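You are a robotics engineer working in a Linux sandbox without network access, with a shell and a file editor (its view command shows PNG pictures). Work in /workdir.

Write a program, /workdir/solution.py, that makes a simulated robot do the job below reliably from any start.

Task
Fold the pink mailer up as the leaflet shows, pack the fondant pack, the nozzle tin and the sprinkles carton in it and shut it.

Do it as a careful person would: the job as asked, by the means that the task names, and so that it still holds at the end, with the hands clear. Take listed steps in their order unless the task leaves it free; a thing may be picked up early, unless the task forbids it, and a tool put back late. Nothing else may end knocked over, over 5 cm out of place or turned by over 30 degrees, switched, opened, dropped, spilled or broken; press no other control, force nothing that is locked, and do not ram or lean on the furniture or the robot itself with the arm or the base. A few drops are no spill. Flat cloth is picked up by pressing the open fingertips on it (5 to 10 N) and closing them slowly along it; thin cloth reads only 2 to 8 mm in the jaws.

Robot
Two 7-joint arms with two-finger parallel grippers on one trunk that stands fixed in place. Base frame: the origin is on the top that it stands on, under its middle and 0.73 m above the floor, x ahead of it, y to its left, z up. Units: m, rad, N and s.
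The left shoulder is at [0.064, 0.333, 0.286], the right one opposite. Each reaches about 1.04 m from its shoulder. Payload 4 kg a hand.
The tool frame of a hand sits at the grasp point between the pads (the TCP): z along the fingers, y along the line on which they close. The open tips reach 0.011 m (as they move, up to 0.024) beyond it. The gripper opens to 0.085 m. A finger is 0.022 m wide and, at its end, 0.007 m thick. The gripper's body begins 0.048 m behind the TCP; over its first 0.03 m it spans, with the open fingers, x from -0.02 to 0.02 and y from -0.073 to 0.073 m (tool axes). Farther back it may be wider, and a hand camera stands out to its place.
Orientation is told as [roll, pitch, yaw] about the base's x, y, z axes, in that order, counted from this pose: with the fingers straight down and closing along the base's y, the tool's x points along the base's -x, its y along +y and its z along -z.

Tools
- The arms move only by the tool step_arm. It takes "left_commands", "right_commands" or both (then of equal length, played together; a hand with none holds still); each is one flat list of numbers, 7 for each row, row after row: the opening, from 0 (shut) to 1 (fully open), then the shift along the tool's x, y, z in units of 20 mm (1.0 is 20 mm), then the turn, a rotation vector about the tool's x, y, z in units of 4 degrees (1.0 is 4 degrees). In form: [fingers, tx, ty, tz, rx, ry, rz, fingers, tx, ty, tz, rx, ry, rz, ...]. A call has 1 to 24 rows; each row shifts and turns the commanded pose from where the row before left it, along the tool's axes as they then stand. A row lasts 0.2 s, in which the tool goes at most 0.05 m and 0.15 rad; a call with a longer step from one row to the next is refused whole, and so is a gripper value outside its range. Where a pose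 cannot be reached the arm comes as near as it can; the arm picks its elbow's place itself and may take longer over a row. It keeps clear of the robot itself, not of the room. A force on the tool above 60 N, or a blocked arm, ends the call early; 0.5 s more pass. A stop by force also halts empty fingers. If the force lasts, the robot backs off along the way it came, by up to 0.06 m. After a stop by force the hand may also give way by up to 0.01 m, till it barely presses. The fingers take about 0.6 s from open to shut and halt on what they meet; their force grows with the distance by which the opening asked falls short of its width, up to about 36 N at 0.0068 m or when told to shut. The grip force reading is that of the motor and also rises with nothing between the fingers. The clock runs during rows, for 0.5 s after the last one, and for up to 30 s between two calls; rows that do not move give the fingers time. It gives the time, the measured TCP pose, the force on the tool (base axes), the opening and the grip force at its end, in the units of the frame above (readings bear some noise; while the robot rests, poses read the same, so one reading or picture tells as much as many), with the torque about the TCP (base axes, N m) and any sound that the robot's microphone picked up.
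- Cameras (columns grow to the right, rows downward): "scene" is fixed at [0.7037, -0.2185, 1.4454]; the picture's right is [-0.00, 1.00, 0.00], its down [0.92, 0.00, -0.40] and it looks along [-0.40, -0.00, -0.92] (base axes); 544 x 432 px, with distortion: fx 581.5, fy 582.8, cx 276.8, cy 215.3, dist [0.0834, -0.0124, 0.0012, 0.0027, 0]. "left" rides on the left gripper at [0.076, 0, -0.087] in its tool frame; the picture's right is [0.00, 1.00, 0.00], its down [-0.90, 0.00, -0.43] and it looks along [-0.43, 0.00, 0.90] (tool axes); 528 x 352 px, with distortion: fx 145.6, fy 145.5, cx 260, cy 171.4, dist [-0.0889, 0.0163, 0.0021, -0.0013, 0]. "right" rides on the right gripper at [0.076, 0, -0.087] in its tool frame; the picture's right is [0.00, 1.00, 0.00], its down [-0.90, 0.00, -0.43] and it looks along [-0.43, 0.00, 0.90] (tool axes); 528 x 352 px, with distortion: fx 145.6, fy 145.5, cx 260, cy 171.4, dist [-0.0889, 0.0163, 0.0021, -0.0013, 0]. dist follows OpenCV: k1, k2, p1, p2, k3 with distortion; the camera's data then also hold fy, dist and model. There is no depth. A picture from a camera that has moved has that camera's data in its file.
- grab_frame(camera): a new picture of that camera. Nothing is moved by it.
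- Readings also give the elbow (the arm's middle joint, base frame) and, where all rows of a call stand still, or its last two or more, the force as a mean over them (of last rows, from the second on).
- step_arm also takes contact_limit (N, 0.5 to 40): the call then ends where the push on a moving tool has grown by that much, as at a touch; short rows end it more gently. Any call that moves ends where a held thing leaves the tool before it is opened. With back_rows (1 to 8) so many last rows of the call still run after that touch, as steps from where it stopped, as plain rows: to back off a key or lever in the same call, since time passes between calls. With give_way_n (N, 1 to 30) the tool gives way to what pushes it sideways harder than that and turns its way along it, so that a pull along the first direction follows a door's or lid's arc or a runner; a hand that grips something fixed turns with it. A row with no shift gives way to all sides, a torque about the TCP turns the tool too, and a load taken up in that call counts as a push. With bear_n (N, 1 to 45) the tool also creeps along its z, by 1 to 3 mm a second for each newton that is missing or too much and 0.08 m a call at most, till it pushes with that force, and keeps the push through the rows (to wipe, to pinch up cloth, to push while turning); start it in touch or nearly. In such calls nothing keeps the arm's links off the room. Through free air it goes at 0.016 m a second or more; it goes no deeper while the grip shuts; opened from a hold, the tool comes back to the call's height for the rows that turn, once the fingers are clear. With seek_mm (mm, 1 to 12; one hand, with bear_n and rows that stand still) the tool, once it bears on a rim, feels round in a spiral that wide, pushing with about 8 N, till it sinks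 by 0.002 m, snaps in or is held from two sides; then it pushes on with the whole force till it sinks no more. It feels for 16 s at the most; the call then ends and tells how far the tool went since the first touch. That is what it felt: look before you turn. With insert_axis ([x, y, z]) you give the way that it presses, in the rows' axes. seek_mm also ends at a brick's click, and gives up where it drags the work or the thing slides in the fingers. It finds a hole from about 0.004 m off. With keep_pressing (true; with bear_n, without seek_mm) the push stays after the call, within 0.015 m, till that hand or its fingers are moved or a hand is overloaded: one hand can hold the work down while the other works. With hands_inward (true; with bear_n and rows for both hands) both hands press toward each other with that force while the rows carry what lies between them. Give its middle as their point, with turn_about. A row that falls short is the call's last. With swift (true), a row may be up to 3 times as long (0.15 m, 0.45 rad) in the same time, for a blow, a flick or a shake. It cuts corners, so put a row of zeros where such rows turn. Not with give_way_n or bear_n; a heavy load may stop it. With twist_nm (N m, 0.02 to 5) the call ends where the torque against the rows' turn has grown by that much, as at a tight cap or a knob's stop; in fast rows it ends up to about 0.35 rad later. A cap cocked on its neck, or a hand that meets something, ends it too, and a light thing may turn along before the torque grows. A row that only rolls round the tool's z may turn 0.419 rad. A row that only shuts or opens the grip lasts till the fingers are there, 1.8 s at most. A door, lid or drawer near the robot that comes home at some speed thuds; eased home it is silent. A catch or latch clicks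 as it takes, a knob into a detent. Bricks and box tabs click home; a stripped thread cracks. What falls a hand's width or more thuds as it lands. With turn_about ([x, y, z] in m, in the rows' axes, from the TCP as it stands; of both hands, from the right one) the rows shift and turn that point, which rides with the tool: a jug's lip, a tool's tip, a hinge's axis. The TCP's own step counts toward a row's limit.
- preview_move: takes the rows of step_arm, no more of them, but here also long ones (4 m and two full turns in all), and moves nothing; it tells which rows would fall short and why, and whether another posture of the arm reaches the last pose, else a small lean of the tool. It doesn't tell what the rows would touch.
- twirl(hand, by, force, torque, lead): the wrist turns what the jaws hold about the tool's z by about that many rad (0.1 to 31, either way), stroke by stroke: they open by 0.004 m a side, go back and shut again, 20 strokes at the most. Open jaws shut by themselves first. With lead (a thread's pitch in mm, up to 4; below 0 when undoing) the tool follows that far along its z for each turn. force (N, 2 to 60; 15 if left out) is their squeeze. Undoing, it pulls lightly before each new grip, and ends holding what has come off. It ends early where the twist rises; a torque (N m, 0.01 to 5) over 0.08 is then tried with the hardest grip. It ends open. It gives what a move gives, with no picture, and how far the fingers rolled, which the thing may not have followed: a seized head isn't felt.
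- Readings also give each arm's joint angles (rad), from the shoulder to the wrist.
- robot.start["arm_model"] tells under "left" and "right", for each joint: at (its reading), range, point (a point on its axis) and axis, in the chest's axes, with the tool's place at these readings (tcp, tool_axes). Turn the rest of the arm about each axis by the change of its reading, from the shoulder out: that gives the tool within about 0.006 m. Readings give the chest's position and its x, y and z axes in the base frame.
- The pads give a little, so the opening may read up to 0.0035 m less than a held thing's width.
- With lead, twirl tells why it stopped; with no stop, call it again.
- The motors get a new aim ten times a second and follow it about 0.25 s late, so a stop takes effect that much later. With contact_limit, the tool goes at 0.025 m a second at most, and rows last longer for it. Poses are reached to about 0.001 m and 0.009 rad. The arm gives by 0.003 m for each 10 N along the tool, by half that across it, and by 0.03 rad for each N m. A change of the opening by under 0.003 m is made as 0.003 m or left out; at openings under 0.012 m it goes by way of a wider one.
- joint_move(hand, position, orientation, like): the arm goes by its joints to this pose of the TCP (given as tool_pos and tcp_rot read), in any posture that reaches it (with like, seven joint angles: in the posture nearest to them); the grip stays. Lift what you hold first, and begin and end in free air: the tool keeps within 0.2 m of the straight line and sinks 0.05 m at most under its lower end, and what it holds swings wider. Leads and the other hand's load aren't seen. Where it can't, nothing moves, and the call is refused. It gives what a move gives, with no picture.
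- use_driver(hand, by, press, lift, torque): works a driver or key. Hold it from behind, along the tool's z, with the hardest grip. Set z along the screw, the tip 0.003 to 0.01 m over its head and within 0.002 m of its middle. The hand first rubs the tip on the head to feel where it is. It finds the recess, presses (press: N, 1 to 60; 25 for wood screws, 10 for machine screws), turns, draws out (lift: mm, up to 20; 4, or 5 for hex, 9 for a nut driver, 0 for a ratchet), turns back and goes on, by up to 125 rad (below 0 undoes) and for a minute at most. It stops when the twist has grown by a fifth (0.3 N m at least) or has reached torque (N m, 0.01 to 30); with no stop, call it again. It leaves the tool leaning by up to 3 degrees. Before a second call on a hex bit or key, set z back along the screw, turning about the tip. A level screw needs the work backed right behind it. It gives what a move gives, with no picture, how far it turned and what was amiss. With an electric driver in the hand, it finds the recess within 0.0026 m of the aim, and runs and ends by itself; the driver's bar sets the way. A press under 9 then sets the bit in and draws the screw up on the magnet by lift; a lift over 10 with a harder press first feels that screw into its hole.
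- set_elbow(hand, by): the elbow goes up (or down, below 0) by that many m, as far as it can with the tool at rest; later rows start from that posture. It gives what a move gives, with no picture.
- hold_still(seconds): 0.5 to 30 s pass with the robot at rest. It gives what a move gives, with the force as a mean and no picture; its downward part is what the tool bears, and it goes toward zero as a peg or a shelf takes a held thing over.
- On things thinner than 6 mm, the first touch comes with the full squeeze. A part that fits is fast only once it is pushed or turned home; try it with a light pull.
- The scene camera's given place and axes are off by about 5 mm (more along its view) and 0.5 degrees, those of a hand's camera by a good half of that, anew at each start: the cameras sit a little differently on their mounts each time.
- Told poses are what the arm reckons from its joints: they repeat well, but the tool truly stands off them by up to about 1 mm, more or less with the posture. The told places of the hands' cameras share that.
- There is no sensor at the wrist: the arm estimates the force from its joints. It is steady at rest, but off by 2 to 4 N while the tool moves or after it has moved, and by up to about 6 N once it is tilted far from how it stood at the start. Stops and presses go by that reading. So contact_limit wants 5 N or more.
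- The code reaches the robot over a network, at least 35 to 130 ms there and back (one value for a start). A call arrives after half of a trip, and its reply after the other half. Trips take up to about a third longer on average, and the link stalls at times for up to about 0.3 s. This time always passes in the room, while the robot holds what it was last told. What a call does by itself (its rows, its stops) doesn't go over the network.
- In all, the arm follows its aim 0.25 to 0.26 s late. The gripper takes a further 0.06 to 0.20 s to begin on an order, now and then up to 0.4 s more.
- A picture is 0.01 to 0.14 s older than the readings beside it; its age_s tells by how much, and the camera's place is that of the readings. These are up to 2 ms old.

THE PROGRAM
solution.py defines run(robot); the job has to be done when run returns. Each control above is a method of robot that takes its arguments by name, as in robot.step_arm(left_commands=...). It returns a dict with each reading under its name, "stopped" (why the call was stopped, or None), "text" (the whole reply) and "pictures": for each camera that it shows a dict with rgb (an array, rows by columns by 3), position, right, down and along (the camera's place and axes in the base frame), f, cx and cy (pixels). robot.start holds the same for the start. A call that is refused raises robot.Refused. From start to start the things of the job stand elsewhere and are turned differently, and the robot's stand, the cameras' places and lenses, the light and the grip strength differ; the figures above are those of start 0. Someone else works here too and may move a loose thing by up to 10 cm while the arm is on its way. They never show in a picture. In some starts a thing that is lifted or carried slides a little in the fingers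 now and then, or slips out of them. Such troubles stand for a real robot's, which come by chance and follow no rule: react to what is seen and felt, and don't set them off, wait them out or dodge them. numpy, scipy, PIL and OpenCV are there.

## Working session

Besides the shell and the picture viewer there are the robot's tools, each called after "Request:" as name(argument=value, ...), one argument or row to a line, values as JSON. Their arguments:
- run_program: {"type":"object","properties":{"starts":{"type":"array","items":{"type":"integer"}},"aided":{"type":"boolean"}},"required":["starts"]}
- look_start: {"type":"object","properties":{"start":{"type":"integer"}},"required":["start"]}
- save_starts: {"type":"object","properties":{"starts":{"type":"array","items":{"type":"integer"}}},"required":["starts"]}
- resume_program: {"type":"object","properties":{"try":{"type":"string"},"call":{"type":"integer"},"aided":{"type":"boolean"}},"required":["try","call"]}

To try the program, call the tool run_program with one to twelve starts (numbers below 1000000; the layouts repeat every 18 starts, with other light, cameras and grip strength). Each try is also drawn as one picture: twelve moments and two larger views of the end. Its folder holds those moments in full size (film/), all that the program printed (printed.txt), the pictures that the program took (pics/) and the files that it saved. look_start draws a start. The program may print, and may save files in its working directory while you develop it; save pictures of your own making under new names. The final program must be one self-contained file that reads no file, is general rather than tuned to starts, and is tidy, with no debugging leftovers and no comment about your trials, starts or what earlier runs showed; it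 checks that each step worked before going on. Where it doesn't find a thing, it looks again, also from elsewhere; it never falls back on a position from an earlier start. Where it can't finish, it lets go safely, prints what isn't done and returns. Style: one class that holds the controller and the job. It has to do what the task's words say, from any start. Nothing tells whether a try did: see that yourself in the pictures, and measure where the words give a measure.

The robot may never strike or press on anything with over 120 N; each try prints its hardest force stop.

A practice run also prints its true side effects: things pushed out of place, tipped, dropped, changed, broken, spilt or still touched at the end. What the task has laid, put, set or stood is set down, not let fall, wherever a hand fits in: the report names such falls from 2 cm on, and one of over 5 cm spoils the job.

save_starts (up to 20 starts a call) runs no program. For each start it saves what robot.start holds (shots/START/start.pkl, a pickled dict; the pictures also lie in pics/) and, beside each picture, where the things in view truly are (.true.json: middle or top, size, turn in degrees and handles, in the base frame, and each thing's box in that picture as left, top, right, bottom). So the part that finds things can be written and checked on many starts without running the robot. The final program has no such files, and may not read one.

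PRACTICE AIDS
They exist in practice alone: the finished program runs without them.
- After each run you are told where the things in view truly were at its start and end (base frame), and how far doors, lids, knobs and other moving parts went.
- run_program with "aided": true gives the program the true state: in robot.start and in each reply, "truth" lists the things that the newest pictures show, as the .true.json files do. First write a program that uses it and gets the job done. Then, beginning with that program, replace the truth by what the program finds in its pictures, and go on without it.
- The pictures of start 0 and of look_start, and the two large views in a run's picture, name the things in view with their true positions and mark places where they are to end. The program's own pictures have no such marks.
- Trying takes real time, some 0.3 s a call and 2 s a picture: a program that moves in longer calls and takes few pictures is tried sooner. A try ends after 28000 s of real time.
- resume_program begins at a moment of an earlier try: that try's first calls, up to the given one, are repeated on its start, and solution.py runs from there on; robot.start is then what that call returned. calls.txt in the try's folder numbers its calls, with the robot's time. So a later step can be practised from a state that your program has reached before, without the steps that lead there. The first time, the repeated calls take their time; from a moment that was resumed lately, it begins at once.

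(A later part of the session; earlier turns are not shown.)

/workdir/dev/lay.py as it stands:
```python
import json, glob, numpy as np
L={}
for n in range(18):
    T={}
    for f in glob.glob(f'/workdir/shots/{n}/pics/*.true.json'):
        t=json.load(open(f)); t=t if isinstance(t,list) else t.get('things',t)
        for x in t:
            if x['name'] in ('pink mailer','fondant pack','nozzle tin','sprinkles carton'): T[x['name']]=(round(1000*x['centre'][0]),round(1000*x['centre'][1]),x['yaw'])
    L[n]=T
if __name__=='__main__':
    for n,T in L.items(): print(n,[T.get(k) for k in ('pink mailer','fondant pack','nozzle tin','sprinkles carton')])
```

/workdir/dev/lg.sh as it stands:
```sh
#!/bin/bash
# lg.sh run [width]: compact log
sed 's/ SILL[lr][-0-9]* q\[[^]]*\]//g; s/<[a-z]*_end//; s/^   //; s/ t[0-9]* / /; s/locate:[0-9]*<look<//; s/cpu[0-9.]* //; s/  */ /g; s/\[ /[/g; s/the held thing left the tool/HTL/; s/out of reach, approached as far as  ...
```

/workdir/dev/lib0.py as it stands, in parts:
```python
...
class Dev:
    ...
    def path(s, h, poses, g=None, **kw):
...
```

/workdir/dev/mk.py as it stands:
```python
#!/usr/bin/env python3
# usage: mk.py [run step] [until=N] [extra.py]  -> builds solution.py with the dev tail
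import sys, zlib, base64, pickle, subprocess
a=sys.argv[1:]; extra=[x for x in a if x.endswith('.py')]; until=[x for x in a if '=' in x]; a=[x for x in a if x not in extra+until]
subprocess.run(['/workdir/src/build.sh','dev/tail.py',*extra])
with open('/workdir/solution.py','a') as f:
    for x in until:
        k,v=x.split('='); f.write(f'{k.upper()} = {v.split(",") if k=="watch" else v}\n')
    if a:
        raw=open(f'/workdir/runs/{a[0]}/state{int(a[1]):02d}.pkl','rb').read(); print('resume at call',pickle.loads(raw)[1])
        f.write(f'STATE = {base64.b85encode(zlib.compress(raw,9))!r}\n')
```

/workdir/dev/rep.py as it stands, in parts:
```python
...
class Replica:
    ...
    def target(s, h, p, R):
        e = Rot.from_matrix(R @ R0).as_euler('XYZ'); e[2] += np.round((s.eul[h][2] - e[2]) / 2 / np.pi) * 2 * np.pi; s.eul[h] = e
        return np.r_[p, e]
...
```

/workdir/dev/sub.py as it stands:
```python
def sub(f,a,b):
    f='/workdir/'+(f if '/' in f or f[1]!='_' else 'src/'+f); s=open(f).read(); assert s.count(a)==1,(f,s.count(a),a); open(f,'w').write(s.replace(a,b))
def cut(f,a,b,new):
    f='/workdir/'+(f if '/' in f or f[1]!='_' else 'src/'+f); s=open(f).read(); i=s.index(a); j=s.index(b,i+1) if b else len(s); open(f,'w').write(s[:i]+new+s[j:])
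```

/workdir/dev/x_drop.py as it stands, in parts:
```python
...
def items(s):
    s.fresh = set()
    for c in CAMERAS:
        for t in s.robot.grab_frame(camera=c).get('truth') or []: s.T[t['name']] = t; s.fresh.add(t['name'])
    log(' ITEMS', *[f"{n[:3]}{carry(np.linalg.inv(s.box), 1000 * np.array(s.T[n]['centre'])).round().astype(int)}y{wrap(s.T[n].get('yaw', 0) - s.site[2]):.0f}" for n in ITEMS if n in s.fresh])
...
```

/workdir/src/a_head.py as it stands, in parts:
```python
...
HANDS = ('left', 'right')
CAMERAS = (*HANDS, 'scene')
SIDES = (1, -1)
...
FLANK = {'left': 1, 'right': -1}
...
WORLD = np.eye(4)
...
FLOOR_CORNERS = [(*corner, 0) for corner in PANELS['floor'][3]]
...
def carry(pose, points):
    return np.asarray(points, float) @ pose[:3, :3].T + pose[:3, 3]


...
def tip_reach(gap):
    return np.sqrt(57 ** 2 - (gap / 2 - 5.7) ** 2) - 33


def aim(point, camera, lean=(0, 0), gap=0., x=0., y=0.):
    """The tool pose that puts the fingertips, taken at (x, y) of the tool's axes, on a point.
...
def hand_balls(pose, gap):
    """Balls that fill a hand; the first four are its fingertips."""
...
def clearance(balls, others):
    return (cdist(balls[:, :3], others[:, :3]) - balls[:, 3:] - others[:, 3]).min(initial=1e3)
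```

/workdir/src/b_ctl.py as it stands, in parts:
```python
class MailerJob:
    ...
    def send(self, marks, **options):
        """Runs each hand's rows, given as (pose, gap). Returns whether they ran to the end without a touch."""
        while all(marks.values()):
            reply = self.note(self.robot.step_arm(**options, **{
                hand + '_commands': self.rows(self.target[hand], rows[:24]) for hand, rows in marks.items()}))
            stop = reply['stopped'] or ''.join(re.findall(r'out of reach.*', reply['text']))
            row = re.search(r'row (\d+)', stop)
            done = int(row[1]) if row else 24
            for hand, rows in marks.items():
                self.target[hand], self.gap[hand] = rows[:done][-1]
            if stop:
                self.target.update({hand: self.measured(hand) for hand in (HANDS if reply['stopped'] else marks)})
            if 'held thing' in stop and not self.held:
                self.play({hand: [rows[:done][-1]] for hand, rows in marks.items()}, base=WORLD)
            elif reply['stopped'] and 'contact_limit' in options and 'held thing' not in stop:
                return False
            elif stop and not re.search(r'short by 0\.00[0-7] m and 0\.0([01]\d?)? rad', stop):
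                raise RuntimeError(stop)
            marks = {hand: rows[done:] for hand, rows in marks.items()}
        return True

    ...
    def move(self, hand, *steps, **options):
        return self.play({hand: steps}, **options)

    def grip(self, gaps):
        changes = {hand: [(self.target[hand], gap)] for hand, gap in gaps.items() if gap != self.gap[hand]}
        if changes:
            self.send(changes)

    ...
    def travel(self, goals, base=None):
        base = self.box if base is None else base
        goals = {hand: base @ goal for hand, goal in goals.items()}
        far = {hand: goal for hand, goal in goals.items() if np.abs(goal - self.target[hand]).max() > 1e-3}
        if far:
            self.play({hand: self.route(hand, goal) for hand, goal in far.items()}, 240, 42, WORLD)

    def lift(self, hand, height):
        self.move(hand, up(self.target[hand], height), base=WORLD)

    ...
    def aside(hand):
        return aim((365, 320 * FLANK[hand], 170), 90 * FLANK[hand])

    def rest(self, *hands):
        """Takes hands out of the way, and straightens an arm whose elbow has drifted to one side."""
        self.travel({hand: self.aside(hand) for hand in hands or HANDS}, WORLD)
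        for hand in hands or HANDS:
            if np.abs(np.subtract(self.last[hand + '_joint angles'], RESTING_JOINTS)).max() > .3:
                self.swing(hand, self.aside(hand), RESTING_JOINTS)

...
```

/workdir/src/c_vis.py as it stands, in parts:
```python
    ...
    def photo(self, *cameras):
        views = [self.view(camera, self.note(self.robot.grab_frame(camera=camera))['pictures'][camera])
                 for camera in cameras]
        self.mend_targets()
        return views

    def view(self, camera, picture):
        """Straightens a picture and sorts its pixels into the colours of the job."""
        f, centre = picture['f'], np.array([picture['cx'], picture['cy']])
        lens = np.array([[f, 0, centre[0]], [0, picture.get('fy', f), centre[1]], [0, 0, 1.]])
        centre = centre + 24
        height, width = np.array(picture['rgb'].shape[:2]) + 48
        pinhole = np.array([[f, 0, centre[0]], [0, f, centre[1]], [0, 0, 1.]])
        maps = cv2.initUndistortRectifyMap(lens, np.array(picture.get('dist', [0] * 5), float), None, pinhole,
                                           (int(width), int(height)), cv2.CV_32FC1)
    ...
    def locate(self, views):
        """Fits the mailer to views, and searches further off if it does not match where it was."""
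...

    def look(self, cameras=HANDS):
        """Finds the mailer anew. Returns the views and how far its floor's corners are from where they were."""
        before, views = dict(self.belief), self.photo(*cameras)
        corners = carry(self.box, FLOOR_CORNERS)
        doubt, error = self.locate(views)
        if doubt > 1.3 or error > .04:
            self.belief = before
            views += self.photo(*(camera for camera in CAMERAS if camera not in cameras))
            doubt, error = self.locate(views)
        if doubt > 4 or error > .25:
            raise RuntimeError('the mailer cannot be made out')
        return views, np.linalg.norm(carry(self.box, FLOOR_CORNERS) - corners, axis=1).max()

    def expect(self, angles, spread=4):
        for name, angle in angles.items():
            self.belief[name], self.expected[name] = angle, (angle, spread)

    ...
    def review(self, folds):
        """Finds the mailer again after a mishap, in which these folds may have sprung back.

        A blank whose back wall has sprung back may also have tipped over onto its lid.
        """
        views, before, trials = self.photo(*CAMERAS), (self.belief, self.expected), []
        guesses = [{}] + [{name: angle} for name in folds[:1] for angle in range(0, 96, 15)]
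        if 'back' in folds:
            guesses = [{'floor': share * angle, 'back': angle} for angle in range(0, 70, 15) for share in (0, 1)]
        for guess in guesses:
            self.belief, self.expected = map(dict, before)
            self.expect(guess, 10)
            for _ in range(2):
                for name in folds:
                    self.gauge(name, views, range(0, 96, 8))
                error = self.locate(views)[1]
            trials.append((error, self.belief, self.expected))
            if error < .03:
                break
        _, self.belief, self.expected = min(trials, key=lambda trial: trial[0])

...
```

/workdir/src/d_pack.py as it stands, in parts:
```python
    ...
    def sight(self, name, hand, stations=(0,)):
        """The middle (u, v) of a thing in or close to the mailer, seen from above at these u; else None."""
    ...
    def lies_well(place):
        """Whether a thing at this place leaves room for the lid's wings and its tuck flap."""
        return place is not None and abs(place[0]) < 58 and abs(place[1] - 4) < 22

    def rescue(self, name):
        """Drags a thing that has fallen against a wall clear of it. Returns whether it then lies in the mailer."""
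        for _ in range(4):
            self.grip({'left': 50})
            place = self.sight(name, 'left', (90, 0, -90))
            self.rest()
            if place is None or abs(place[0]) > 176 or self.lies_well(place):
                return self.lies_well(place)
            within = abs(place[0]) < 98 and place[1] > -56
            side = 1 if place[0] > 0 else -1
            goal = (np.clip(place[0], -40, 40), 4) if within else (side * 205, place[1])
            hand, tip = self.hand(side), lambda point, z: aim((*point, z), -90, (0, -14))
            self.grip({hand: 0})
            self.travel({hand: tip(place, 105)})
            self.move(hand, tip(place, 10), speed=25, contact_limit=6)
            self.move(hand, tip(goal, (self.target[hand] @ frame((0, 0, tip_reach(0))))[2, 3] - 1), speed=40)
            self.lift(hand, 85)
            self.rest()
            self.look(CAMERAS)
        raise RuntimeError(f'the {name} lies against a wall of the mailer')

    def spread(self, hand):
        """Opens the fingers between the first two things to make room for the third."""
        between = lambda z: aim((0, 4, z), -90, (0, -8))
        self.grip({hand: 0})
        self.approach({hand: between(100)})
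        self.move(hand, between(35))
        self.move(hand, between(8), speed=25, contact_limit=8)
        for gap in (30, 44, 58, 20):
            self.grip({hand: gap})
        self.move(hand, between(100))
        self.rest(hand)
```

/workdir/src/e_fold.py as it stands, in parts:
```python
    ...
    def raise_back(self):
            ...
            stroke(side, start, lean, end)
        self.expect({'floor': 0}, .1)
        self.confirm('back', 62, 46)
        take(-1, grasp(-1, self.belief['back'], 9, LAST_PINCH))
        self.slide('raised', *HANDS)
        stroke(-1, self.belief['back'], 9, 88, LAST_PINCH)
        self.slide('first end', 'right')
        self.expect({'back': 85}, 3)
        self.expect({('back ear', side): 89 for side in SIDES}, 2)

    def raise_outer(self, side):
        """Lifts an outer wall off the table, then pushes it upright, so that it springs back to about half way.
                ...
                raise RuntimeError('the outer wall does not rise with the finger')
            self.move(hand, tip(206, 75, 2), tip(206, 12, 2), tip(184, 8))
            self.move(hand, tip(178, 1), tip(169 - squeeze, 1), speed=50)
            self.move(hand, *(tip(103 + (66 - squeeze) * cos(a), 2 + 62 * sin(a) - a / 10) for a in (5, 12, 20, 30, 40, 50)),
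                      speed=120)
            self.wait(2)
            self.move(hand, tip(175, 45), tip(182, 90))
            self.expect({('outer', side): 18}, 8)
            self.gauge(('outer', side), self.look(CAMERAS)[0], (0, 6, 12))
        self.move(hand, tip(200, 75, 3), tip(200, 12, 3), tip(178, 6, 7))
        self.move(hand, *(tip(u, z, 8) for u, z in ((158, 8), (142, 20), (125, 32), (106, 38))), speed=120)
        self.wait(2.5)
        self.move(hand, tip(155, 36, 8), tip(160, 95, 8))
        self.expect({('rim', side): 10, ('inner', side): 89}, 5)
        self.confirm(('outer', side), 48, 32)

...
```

View /workdir/v/m.png

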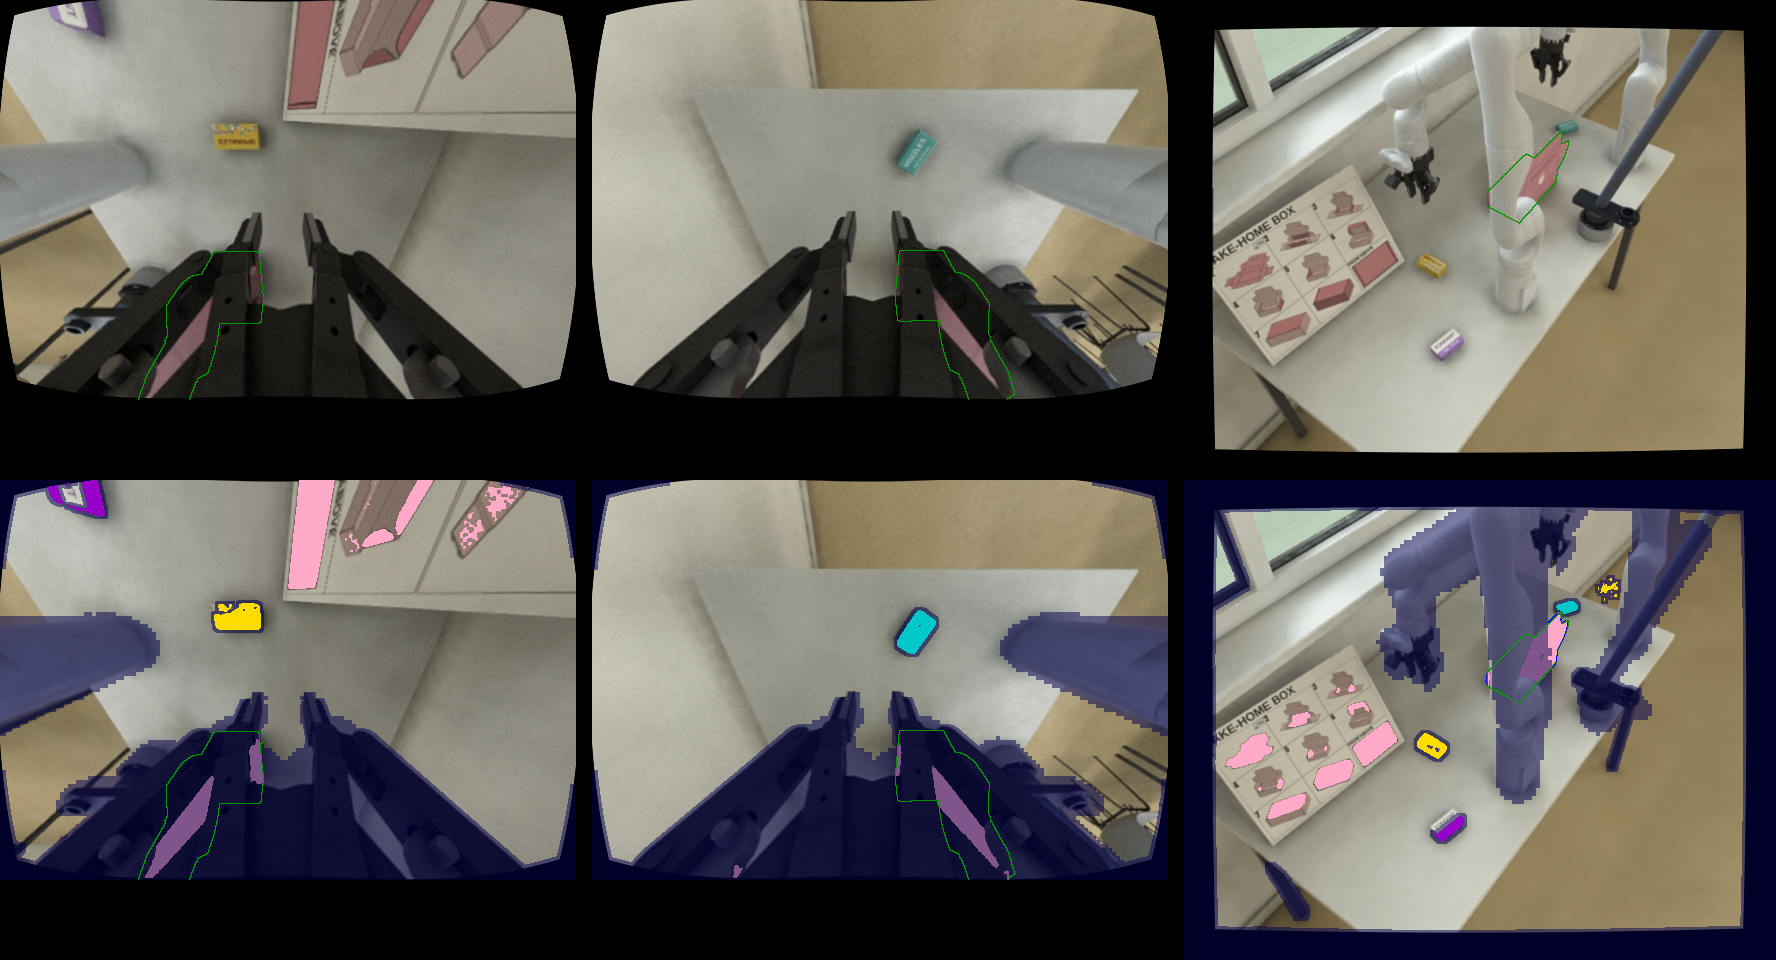

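```bash
cd /workdir; cat dev/x_drop.py; dev/lg.sh 074_start88 170 | sed -n '/STEP 7/,$p' | sed -n '18,62p'
```

```text
def _take_along(s, poses):
    name, grasp = s.held; hand = grasp.hand
    rng = np.random.default_rng(int(np.asarray(s.robot.start['pictures']['scene']['rgb']).sum()))
    victim = ['nozzle tin', 'nozzle tin', 'sprinkles carton', 'fondant pack'][rng.integers(4)]; u = rng.uniform(75, 150)
    if name == victim and len(poses) == 2 and not hasattr(s, 'dropped') and 'put_in' in where():
        s.dropped = True; at = lambda u: s.box @ up(on_table(u * FLANK[hand], -3, -90), 74) @ grasp.hold
        log('INJECT drop', name, hand, round(u))
        s.move(hand, poses[0], at(u + 22), (at(u - 25), grasp.width + 12), base=WORLD, speed=120); s.held = None; s.grip({hand: grasp.width + 12})
        items(s); raise RuntimeError('injected drop')
    MailerJob.take_along(s, poses)
Dev.take_along = _take_along
def items(s):
    s.fresh = set()
    for c in CAMERAS:
        for t in s.robot.grab_frame(camera=c).get('truth') or []: s.T[t['name']] = t; s.fresh.add(t['name'])
    log(' ITEMS', *[f"{n[:3]}{carry(np.linalg.inv(s.box), 1000 * np.array(s.T[n]['centre'])).round().astype(int)}y{wrap(s.T[n].get('yaw', 0) - s.site[2]):.0f}" for n in ITEMS if n in s.fresh])
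def _sight(s, name, *a):
    p = MailerJob.sight(s, name, *a); log(' SIGHT', name, p); items(s); return p
Dev.sight = _sight
TROUBLE Trouble while packing the fondant pack: injected drop.
c386 withdraw:354 |R [-75 -17 129] g54 F[0 0 -1] 
c387 travel:328 |R [-75 -17 130] g54 F[-1 0 -1] 
c388 travel:328<rest |L [323 -120 172] g36 F[0 1 0] |R [-319 -119 173] g54 F[1 -1 1] 
STEP 7 packing the fondant pack c388 AGAIN
 LOOK pack lrs d2.5 m0.000 v102 at[246.7 -0.5 90.3] err[1.7 -0.5 0.3] in-=86/95
 LOOK pack lrs d2.5 m0.000 v102 at[246.7 -0.5 90.3] err[1.7 -0.5 0.3]OLD
c392 grip:275<rescue |L [320 -120 174] g50 F[0 1 0] |R [-320 -116 173] g54 F[1 -1 1] 
c393 travel:328<sight |L [90 22 111] g50 F[-2 -1 0] 
c395 travel:328<sight |L [0 22 112] g50 F[-2 -1 0] 
c397 travel:328<sight |L [-89 22 111] g50 F[-2 -1 0] 
 SIGHT fondant pack [-153. -9.]
 ITEMS fon[-143 -17 21]y100 noz[406 24 11]y-120 spr[330 -46 13]y-90
c402 travel:328<rest |L [321 -120 174] g50 F[-1 0 0] 
c403 swing:288<rest |L [320 -120 172] g50 F[-1 0 0] 
c404 grip:275<rescue |R [-320 -116 169] g0 F[1 -1 1] 
c405 travel:328<rescue |R [-153 -9 105] g0 F[0 0 0] 
c406 rescue:1043 |R [-153 -9 45] g0 F[0 0 1] ["row 14 (right hand): the force on the tool changed by as much as was asked; the commanded pose now lies on the row's line, 
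c407 rescue:1044 |R [-205 -8 44] g0 F[0 -1 1] 
c408 lift:331<rescue |R [-205 -9 129] g0 F[0 0 0] 
c409 travel:328<rest |R [-320 -117 171] g0 F[1 0 0] 
 LOOK rescue lrs d2.4 m0.000 v108 at[246.6 -0.3 90.4] err[1.6 -0.3 0.4]
 LOOK rescue lrs d2.4 m0.000 v108 at[246.6 -0.3 90.4] err[1.6 -0.3 0.4]OLD
c413 travel:328<sight |L [90 22 109] g50 F[-2 0 0] |R [-320 -116 171] g0 F[1 0 0] 
c415 travel:328<sight |L [0 21 110] g50 F[-2 0 0] 
c417 travel:328<sight |L [-90 21 109] g50 F[-3 1 0] 
 SIGHT fondant pack [-153. -12.]
 ITEMS fon[-144 -16 21]y100 noz[405 23 11]y-120 spr[330 -47 13]y-90
c422 travel:328<rest |L [321 -121 173] g50 F[-2 -1 -1] |R [-320 -116 171] g0 F[1 0 0] 
c423 travel:328<rescue |L [320 -121 172] g50 F[-2 -1 0] |R [-152 -12 105] g0 F[-1 0 0] 
c424 rescue:1043 |R [-153 -12 45] g0 F[0 0 0] ["row 14 (right hand): the force on the tool changed by as much as was asked; the commanded pose now lies on the row's line,
c425 rescue:1044 |R [-206 -12 44] g0 F[0 0 0] 
c426 lift:331<rescue |R [-205 -12 129] g0 F[0 1 -2] 
c427 travel:328<rest |L [319 -121 172] g50 F[-2 0 0] |R [-321 -117 171] g0 F[1 0 0] 
 LOOK rescue lrs d2.4 m0.000 v114 at[246.6 -0.1 90.4] err[1.6 -0.1 0.4]
 LOOK rescue lrs d2.4 m0.000 v114 at[246.6 -0.1 90.4] err[1.6 -0.1 0.4]OLD
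c431 travel:328<sight |L [89 22 110] g50 F[-2 0 0] 
c433 travel:328<sight |L [-1 22 109] g50 F[-1 1 0] 
c435 travel:328<sight |L [-91 22 109] g50 F[-2 0 0] 
 SIGHT fondant pack [-153. -9.]
 ITEMS fon[-143 -15 21]y100 noz[405 23 11]y-120 spr[330 -47 13]y-90
c440 travel:328<rest |L [320 -121 173] g50 F[-1 0 0] 
c441 travel:328<rescue |L [319 -121 172] g50 F[-1 0 0] |R [-153 -9 105] g0 F[-1 0 -1] 
c442 rescue:1043 |R [-154 -8 45] g0 F[1 1 2] ["row 14 (right hand): the force on the tool changed by as much as was asked; the commanded pose now lies on the row's line, 
c443 rescue:1044 |R [-205 -10 44] g0 F[0 0 1] 
```

```bash
cd /workdir; for s in 87 85 86 89 77 84 81 79; do echo == $s; dev/lg.sh 074_start$s 150 | grep -E "INJECT|SIGHT|ITEMS|TROUBLE|rescue:10" | awk '/INJECT/{f=1} f{print; n++} n>13{exit}' | grep -v "^TROUBLE.*injected" | cut -c1-110 | head -$([ $s = 87 ] && echo 14 || echo 5); done
```

```text
== 87
INJECT drop sprinkles carton left 129
 ITEMS fon[-64 2 15]y91 noz[63 2 14]y-90 spr[128 -6 13]y91
 SIGHT sprinkles carton [141. -19.5]
 ITEMS fon[-63 2 15]y91 noz[64 3 14]y-90 spr[129 -6 13]y91
c505 rescue:1043 |L [141 -20 28] g0 F[1 0 2] ["row 17 (left hand): the force on the tool changed by as much as
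c506 rescue:1044 |L [206 -19 27] g0 F[-2 0 1] 
 SIGHT sprinkles carton [141. -16.5]
 ITEMS fon[-64 2 15]y91 noz[63 2 14]y-90 spr[129 -6 13]y91
c525 rescue:1043 |L [141 -16 28] g0 F[1 1 2] ["row 17 (left hand): the force on the tool changed by as much as
c526 rescue:1044 |L [205 -16 27] g0 F[-1 -1 0] 
 SIGHT sprinkles carton [141. -22.5]
 ITEMS fon[-64 2 15]y91 noz[63 2 14]y-90 spr[129 -6 13]y91
c546 rescue:1043 |L [141 -23 28] g0 F[0 0 2] ["row 17 (left hand): the force on the tool changed by as much as
== 85
INJECT drop nozzle tin left 95
 ITEMS fon[-39 3 15]y-90 noz[248 7 11]y-65 spr[384 26 13]y120
 SIGHT nozzle tin [207. 9.]
 ITEMS fon[-38 4 15]y-90 noz[249 8 11]y-65 spr[385 27 13]y120
 SIGHT nozzle tin [36. 0.]
== 86
INJECT drop sprinkles carton left 94
 ITEMS fon[-64 4 15]y-90 noz[61 -1 14]y-91 spr[72 1 44]y-93
 SIGHT sprinkles carton [84. 12.]
 ITEMS fon[-64 1 15]y-90 noz[61 -3 14]y-91 spr[72 -2 44]y-93
c485 rescue:1043 |L [85 12 66] g0 F[-1 0 2] ["row 10 (left hand): the force on the tool changed by as much as 
== 89
INJECT drop nozzle tin left 149
 ITEMS fon[-40 3 15]y-90 noz[135 -5 11]y82 spr[383 25 13]y-60
 SIGHT nozzle tin [141. -6.]
 ITEMS fon[-40 4 15]y-91 spr[383 22 13]y-61
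c444 rescue:1043 |L [142 -6 25] g0 F[1 0 -1] ["row 18 (left hand): the force on the tool changed by as much as
== 77
INJECT drop nozzle tin left 96
 ITEMS fon[-37 6 15]y90 noz[229 -4 11]y-89 spr[-328 -41 13]y-91
 SIGHT nozzle tin [198. -9.]
 ITEMS fon[-36 5 15]y91 noz[230 -3 11]y-88 spr[-327 -43 13]y-90
 SIGHT nozzle tin [36. 3.]
== 84
INJECT drop fondant pack right 85
 ITEMS fon[-195 8 12]y101 noz[332 -46 11]y90 spr[382 21 13]y150
 SIGHT fondant pack [-186. 3.]
 ITEMS fon[-196 9 12]y100 noz[330 -45 11]y89 spr[381 22 13]y149
 SIGHT fondant pack [-36. 6.]
== 81
INJECT drop sprinkles carton right 100
 ITEMS fon[-63 0 15]y-89 noz[63 2 14]y-91 spr[-152 -8 13]y91
 SIGHT sprinkles carton [-153. -9.]
 ITEMS fon[-64 0 15]y-89 noz[62 2 14]y-91 spr[-153 -8 13]y91
c537 rescue:1043 |R [-153 -10 27] g0 F[0 0 3] ["row 17 (right hand): the force on the tool changed by as much 
== 79
INJECT drop nozzle tin left 94
 ITEMS fon[-41 2 15]y-90 noz[111 -5 72]y-99 spr[-351 -50 13]y61
 SIGHT nozzle tin [171. -15.]
 ITEMS fon[-41 4 15]y-91 noz[178 -9 11]y-101 spr[-352 -45 13]y60
c438 rescue:1043 |L [171 -15 25] g0 F[0 -2 1] ["row 18 (left hand): the force on the tool changed by as much a
```

```bash
cd /workdir; for s in 86 87 84 81 79; do echo == $s; dev/lg.sh 074_start$s 150 | grep -B4 -E "not where it was" | grep -E "FIT|PICK|TROUBLE" | cut -c1-170; done; for s in 87 84 81; do echo == $s; dev/lg.sh 074_start$s 170 | grep -B7 -E "rolling a side wall in: the mailer has moved" | cut -c1-170; done
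```

```text
== 86
 FIT fondant pack (array([291.3, -329.8]), -1, np.float64(0.1)) (array([292., -330., 12.]), 0.0)
 FIT fondant pack (array([257.9, -317.3]), -175, np.float64(0.72)) (array([242., -296., 12.]), 0.0)
TROUBLE Trouble while packing the fondant pack: the fondant pack is not where it was.
== 87
 PICK sprinkles carton at [289.2 329.7] left angle 0 lean 8 cost 0 for pick_up:1676<put_in<pack
 FIT sprinkles carton (array([253., 324.]), 7, np.float64(0.58)) (array([221., 322., 13.]), -180.0)
TROUBLE Trouble while packing the sprinkles carton: the sprinkles carton is not where it was.
== 84
 PICK sprinkles carton at [220. 380.] left angle 0 lean 24 cost 8 for pick_up:1676<put_in<pack
 FIT sprinkles carton (array([260.4, 365.4]), 34, np.float64(0.85)) (array([287., 391., 13.]), -121.0)
TROUBLE Trouble while packing the sprinkles carton: the sprinkles carton is not where it was.
== 81
 PICK fondant pack at [43. 568.7] left angle 0 lean 8 cost 0 for pick_up:1676<put_in<pack
 FIT fondant pack (array([16.3, 536.8]), -136, np.float64(2.07)) (array([127., 610., 12.]), 30.0)
TROUBLE Trouble while packing the fondant pack: the fondant pack is not where it was.
== 79
 PICK fondant pack at [239.3 -415.9] right angle 0 lean 16 cost 4 for pick_up:1676<put_in<pack
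 FIT fondant pack (array([206.2, -406.7]), -2, np.float64(0.59)) (array([187., -404., 12.]), -4.0)
TROUBLE Trouble while packing the fondant pack: the fondant pack is not where it was.
== 87
c234 grip:275<stroke |L [100 26 34] g34 F[1 -2 0] 
c235 stroke:1268<raise_back |L [101 3 86] g34 F[1 0 -1] 
c236 stroke:1270<raise_back |R [-100 28 23] g3 F[-1 -1 9] 
c237 slide:1171<raise_back |R [-117 54 23] g3 F[1 -3 9] 
c238 grip:275 |L [119 -26 85] g0 F[1 0 -1] |R [-99 25 23] g3 F[1 -3 10] 
c239 travel:328<approach |L [190 7 89] g0 F[0 0 0] |R [-99 25 23] g3 F[1 -3 8] 
 LOOK approach lr d0.3 m0.013 v70 at[193.8 -78.8 97.8] err[-0.2 1.2 -0.3] back=86/86 baea+=85/88 ri+=9/11 in+=88/88 frea-=85/85 baea-=82/89 in-=88/88
TROUBLE Trouble while rolling a side wall in: the mailer has moved.
== 84
c241 grip:275<stroke |L [100 24 35] g34 F[-2 -1 2] |R [-102 39 33] g3 F[-1 1 0] 
c242 stroke:1268<raise_back |L [101 1 86] g34 F[0 0 0] 
c243 stroke:1270<raise_back |R [-101 28 23] g3 F[-4 0 10] 
c244 slide:1171<raise_back |R [-117 55 23] g3 F[-1 -2 10] 
c245 grip:275 |L [120 -28 86] g0 F[0 0 0] |R [-99 26 23] g3 F[-1 -2 11] 
c246 travel:328<approach |L [189 7 90] g0 F[-2 0 1] |R [-99 26 23] g3 F[-1 -2 11] 
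 LOOK approach lr d0.2 m0.010 v71 at[190.7 -77.4 99.5] err[-0.3 1.6 -0.3] front=79/80 back=87/86 baea+=86/90 baea-=80/89 in-=88/88
TROUBLE Trouble while rolling a side wall in: the mailer has moved.
== 81
c269 grip:275<stroke |L [98 26 34] g34 F[1 -1 0] |R [-101 39 34] g3 F[0 -1 2] 
c270 stroke:1268<raise_back |L [99 3 85] g34 F[2 0 0] 
c271 stroke:1270<raise_back |R [-100 28 24] g3 F[1 2 10] 
c272 slide:1171<raise_back |R [-117 55 24] g3 F[4 -3 8] 
c273 grip:275 |L [117 -25 84] g0 F[2 0 0] |R [-99 26 24] g3 F[4 -4 9] 
c274 travel:328<approach |L [189 9 88] g0 F[0 0 -1] |R [-99 26 23] g3 F[4 -4 9] 
 LOOK approach lr d0.6 m0.012 v77 at[193.6 -79.1 98.2] err[-0.4 0.9 0.1] front=79/81 back=85/85 baea+=85/89 ri+=10/10 in+=88/91 baea-=82/89 ri-=9/11
TROUBLE Trouble while rolling a side wall in: the mailer has moved.
```

```bash
cd /workdir; dev/lg.sh 074_start84 190 | grep -B9 -A8 -E "pressing the tabs" | cut -c1-190 | head -30; echo; dev/lg.sh 074_start79 230 | grep -B8 -A3 -E "robot's body" | cut -c1-230 | head -24; grep -l INJECT runs/073*/log.txt
```

```text
c319 press_rim:1332 |L [115 28 23] g34 F[-14 5 50] 
c320 wait:283<press_rim |L [114 28 23] g33 F[-14 5 50] 
c321 press_rim:1328 |L [114 28 22] g33 F[-20 7 46] |R [-102 27 23] g3 F[6 2 0] 
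c322 wait:283<press_rim |L [114 28 22] g33 F[-19 7 46] |R [-101 27 23] g3 F[7 2 0] 
c323 press_rim:1328 |L [114 28 22] g34 F[-19 8 45] |R [-101 27 24] g3 F[7 2 1] 
c324 press_rim:1332 |L [114 28 22] g34 F[-19 8 49] |R [-101 27 23] g3 F[7 2 0] 
c325 wait:283<press_rim |L [114 28 22] g34 F[-18 8 50] |R [-101 27 23] g3 F[7 2 1] 
c326 press_rim:1337 |L [109 27 21] g32 F[-3 1 7] |R [-101 25 24] g3 F[-2 0 1] ['row 7 (left hand): HTL']
c327 press_rim:1337 |L [108 29 24] g32 F[-2 0 7] |R [-101 25 25] g3 F[-1 1 3] ['row 2 (left hand): the force on the tool passed its limit at 64 N (the readings are from after the stop)']
TROUBLE Trouble while pressing the tabs home: stopped in row 2 (left hand): the force on the tool passed its limit at 64 N (the readings are from after the stop); the commanded pose is now t
c328 press_rim:1326 |L [94 31 31] g32 F[4 0 14] |R [-103 26 25] g3 F[-8 2 0] 
c329 press_rim:1328 |L [94 31 31] g32 F[3 0 13] |R [-103 26 25] g3 F[-8 2 0] 
c330 press_rim:1332 |L [94 31 30] g32 F[3 0 18] |R [-103 26 25] g3 F[-8 2 0] 
c331 press_rim:1328 |L [107 31 27] g31 F[-3 2 17] |R [-102 27 25] g3 F[-6 4 0] 
c332 press_rim:1332 |L [108 30 26] g31 F[-2 0 21] |R [-102 26 25] g3 F[-6 4 0] 
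c333 press_rim:1328 |L [111 30 27] g32 F[-4 -1 19] 
c334 press_rim:1328 |L [115 29 28] g32 F[-9 -1 13] |R [-100 25 24] g3 F[0 2 -1] 
c335 press_rim:1332 |L [115 29 27] g32 F[-8 -2 22] 

c24 take_along:893<_take_along |L [399 -22 46] g40 F[1 -1 -1] 
c25 set_down:902<park |L [400 -21 24] g40 F[0 -1 -1] 
c26 set_down:903<park |L [400 -22 10] g40 F[0 1 2] 
c27 grip:275<set_down |L [400 -22 10] g49 F[-1 0 -1] 
c28 set_down:906<park |L [393 -34 62] g49 F[-1 0 0] 
c29 travel:328<rest |L [389 -97 172] g49 F[0 0 0] 
 PICK sprinkles carton at [3.2 223.5] left angle 180 lean 48 cost 20 for pick_up:1676<park<make_way
c32 grip:275<pick_up |L [389 -97 175] g64 F[0 0 0] 
c33 pick_up:870<pick_up |L [303 187 83] g64 F[-1 0 -1] ["left hand OOR: row 14 (row 14: the arm would meet the robot's body; short by 0.019 m and 0.105 rad)"]
TROUBLE Trouble while moving the sprinkles carton aside: OOR: row 14 (row 14: the arm would meet the robot's body; short by 0.019 m and 0.105 rad).
c34 withdraw:354 |L [303 159 118] g64 F[-1 0 -2] 
c35 travel:328 |L [303 158 136] g64 F[0 -1 -1] 
c36 travel:328<rest |L [390 -98 176] g64 F[0 1 1] 
runs/073_start75/log.txt
runs/073_start84/log.txt
```

```bash
cd /workdir; cat dev/sub.py; cat > /tmp/e1.py <<'E'
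import sys; sys.path.insert(0,'dev')
from sub import *
sub('c_vis.py','''    def view(self, camera, picture):''','''    def photos_all_round(self):
        """Views from all cameras. A resting hand has the mailer behind its fingers, so it comes nearer and turns."""
        stations = {hand: aim((330, 230 * side, 235), 0) for hand, side in FLANK.items()}
        stations = {hand: stations[hand] for hand, other in (HANDS, HANDS[::-1])
                    if np.abs(self.target[hand] - self.aside(hand)).max() < 5
                    and clearance(hand_balls(stations[hand], 85), hand_balls(self.target[other], 85)) > 40}
        self.travel(stations, WORLD)
        views = self.photo(*CAMERAS)
        self.travel({hand: self.aside(hand) for hand in stations}, WORLD)
        return views

    def view(self, camera, picture):''')
cut('c_vis.py','    def look(self, cameras=HANDS):','        if doubt > 4 or error > .25:','''    def look(self, thorough=False):
        """Finds the mailer anew. Returns the views and how far its floor's corners are from where they were."""
        before, corners = dict(self.belief), carry(self.box, FLOOR_CORNERS)
        views = self.photos_all_round() if thorough else self.photo(*HANDS)
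        doubt, error = self.locate(views)
        if not thorough and (doubt > 1.3 or error > .04):
            self.belief = before
            views = self.photos_all_round()
            doubt, error = self.locate(views)
''')
sub('c_vis.py','views, before, trials = self.photo(*CAMERAS), (self','views, before, trials = self.photos_all_round(), (self')
sub('b_ctl.py','''for hand, rows in marks.items()}, base=WORLD)''','''for hand, rows in marks.items()}, 40, base=WORLD)''')
sub('e_fold.py','''        self.expect({('back ear', side): 89 for side in SIDES}, 2)
''','''        self.expect({('back ear', side): 89 for side in SIDES}, 2)
        self.look()
''')
E
python3 /tmp/e1.py; sed -i 's/self\.look(CAMERAS)/self.look(thorough=True)/' src/*.py; grep -n "thorough\|CAMERAS)" src/*.py; sed -n '/def look/,/def expect/p' src/c_vis.py
```

```text
def sub(f,a,b):
    f='/workdir/'+(f if '/' in f or f[1]!='_' else 'src/'+f); s=open(f).read(); assert s.count(a)==1,(f,s.count(a),a); open(f,'w').write(s.replace(a,b))
def cut(f,a,b,new):
    f='/workdir/'+(f if '/' in f or f[1]!='_' else 'src/'+f); s=open(f).read(); i=s.index(a); j=s.index(b,i+1) if b else len(s); open(f,'w').write(s[:i]+new+s[j:])
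src/c_vis.py:16:        views = self.photo(*CAMERAS)
src/c_vis.py:251:    def look(self, thorough=False):
src/c_vis.py:254:        views = self.photos_all_round() if thorough else self.photo(*HANDS)
src/c_vis.py:256:        if not thorough and (doubt > 1.3 or error > .04):
src/c_vis.py:279:        views = self.look(thorough=True)[0]
src/d_pack.py:11:        views += self.photo(*CAMERAS)
src/d_pack.py:196:        self.find(name, self.photo(*CAMERAS))
src/d_pack.py:251:        self.look(thorough=True)
src/d_pack.py:323:            self.look(thorough=True)
src/e_fold.py:252:            self.gauge(('outer', side), self.look(thorough=True)[0], (0, 6, 12))
    def look(self, thorough=False):
        """Finds the mailer anew. Returns the views and how far its floor's corners are from where they were."""
        before, corners = dict(self.belief), carry(self.box, FLOOR_CORNERS)
        views = self.photos_all_round() if thorough else self.photo(*HANDS)
        doubt, error = self.locate(views)
        if not thorough and (doubt > 1.3 or error > .04):
            self.belief = before
            views = self.photos_all_round()
            doubt, error = self.locate(views)
        if doubt > 4 or error > .25:
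            raise RuntimeError('the mailer cannot be made out')
        return views, np.linalg.norm(carry(self.box, FLOOR_CORNERS) - corners, axis=1).max()

    def expect(self, angles, spread=4):
```

```bash
cd /workdir; cat > /tmp/e2.py <<'E'
import sys; sys.path.insert(0,'dev')
from sub import *
cut('d_pack.py','    def rescue(self, name):','    def spread(self','''    def rescue(self, name):
        """Drags a thing that has fallen against a wall clear of it. Returns whether it then lies in the mailer."""
        def tip(point, z):
            return aim((*point, z), -90, (0, -14))

        for _ in range(4):
            self.grip({'left': 50})
            place = self.sight(name, 'left', (90, 0, -90))
            self.rest()
            if place is None or abs(place[0]) > 176 or self.lies_well(place):
                return self.lies_well(place)
            side = 1 if place[0] > 0 else -1
            if abs(place[0]) < 98 and place[1] > -56:
                goal = np.clip(place[0], -40, 40), 4
            else:
                place[0] -= side * np.clip(abs(place[0]) - 130, 0, 8)
                goal = side * 205, place[1]
            hand = self.hand(side)
            self.grip({hand: 0})
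            self.travel({hand: tip(place, 105)})
            self.move(hand, tip(place, 10), speed=25, contact_limit=6)
            level = carry(self.target[hand], tip_reach(0) * Z)[2] - 3.5
            self.move(hand, tip(place, level), tip(goal, level), speed=40)
            self.lift(hand, 85)
            self.rest()
            self.look(thorough=True)
        raise RuntimeError(f'the {name} lies against a wall of the mailer')

''')
E
python3 /tmp/e2.py; python3 dev/mk.py dev/x_drop.py; cd dev; timeout 500 python3 kin.py 5 7 2>&1 | tail -12 | cut -c1-200
```

```text
1745 solution.py
   pick noz at [232. 281.] left angle 0 lean 32 cost 12 for park
   pick spr at [  3. 222.] left angle 0 lean 48 cost 20 for park
   pick fon at [ 239. -417.] right angle 0 lean 16 cost 4 for put_in
   pick noz at [290. 330.] left angle 0 lean 8 cost 0 for put_in
   pick spr at [255. 405.] left angle 0 lean 8 cost 0 for put_in
The mailer is folded, packed and shut.
7 sim 604s calls 280 pics 86 cpu 22
      begin<fold_front hands left -3
      begin<fold_front hands right -3
      finish<fold_front hands left -2
      fold_back_ear<crease_side hands left 1
      fold_back_ear<crease_side hands right 1
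```

```bash
cd /workdir/dev; timeout 500 python3 kin.py 5 9 2>&1 | grep -v "pick " | cut -c1-160 | head -30; awk 'length>120{print FILENAME": "FNR": "length}' ../src/*.py; grep -n "= lambda" ../src/*.py | cut -c1-150
```

```text
The mailer is folded, packed and shut.
5 sim 626s calls 289 pics 94 cpu 24
      begin<fold_front q7 right 175
      fold_front q7 right 172
      finish<fold_front q7 right 171
      finish<fold_front hands right -2
      fold_back_ear<crease_side hands left 1
      fold_back_ear<crease_side hands right 1
      stroke<raise_back sill right 12
      latch<roll_in sill left 18
      leave<lower_lid sill left 15
      leave<lower_lid sill right 15
The mailer is folded, packed and shut.
9 sim 634s calls 294 pics 98 cpu 23
      begin<fold_front q7 left 172
      fold_front q7 left 173
      finish<fold_front q7 left 170
      finish<fold_front hands left -2
      fold_back_ear<crease_side hands left 1
      fold_back_ear<crease_side hands right 1
      stroke<raise_back sill right 12
      latch<roll_in sill left 18
      leave<lower_lid sill left 15
      leave<lower_lid sill right 15
../src/b_ctl.py: 112: 125
../src/d_pack.py: 68: 125
../src/d_pack.py: 71: 122
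../src/d_pack.py: 86: 123
../src/d_pack.py: 108: 123
../src/d_pack.py: 212: 125
../src/d_pack.py: 215: 123
../src/e_fold.py: 247: 125
../src/f_shut.py: 64: 125
../src/g_run.py: 25: 121
../src/d_pack.py:177:        load = lambda: self.target[hand] @ np.linalg.inv(grasp.hold)
../src/d_pack.py:265:        slot = lambda: self.box @ up(on_table(ITEMS[name][2], 4, -90), 74)
../src/d_pack.py:266:        gate = lambda hand, height: self.box @ up(on_table(190 * FLANK[hand], -10, -90), height)
../src/d_pack.py:335:        between = lambda z: aim((0, 4, z), -90, (0, -8))
../src/e_fold.py:34:            tip = lambda point, z: aim(point + z * Z, 0, (lean, 0))
../src/e_fold.py:169:        tip = lambda out, z: aim((side * (100 + out), 78, z), -90, (0, -8), y=7 * side)
../src/e_fold.py:179:        tip = lambda u, z: aim((side * u, 5, z), -90, (-side * np.interp(u, (165, 200), (0, 6)), 0), y=7 * side)
../src/f_shut.py:47:        on = lambda tilt, off=0: self.on_lid(tilt, off, u=25)
```

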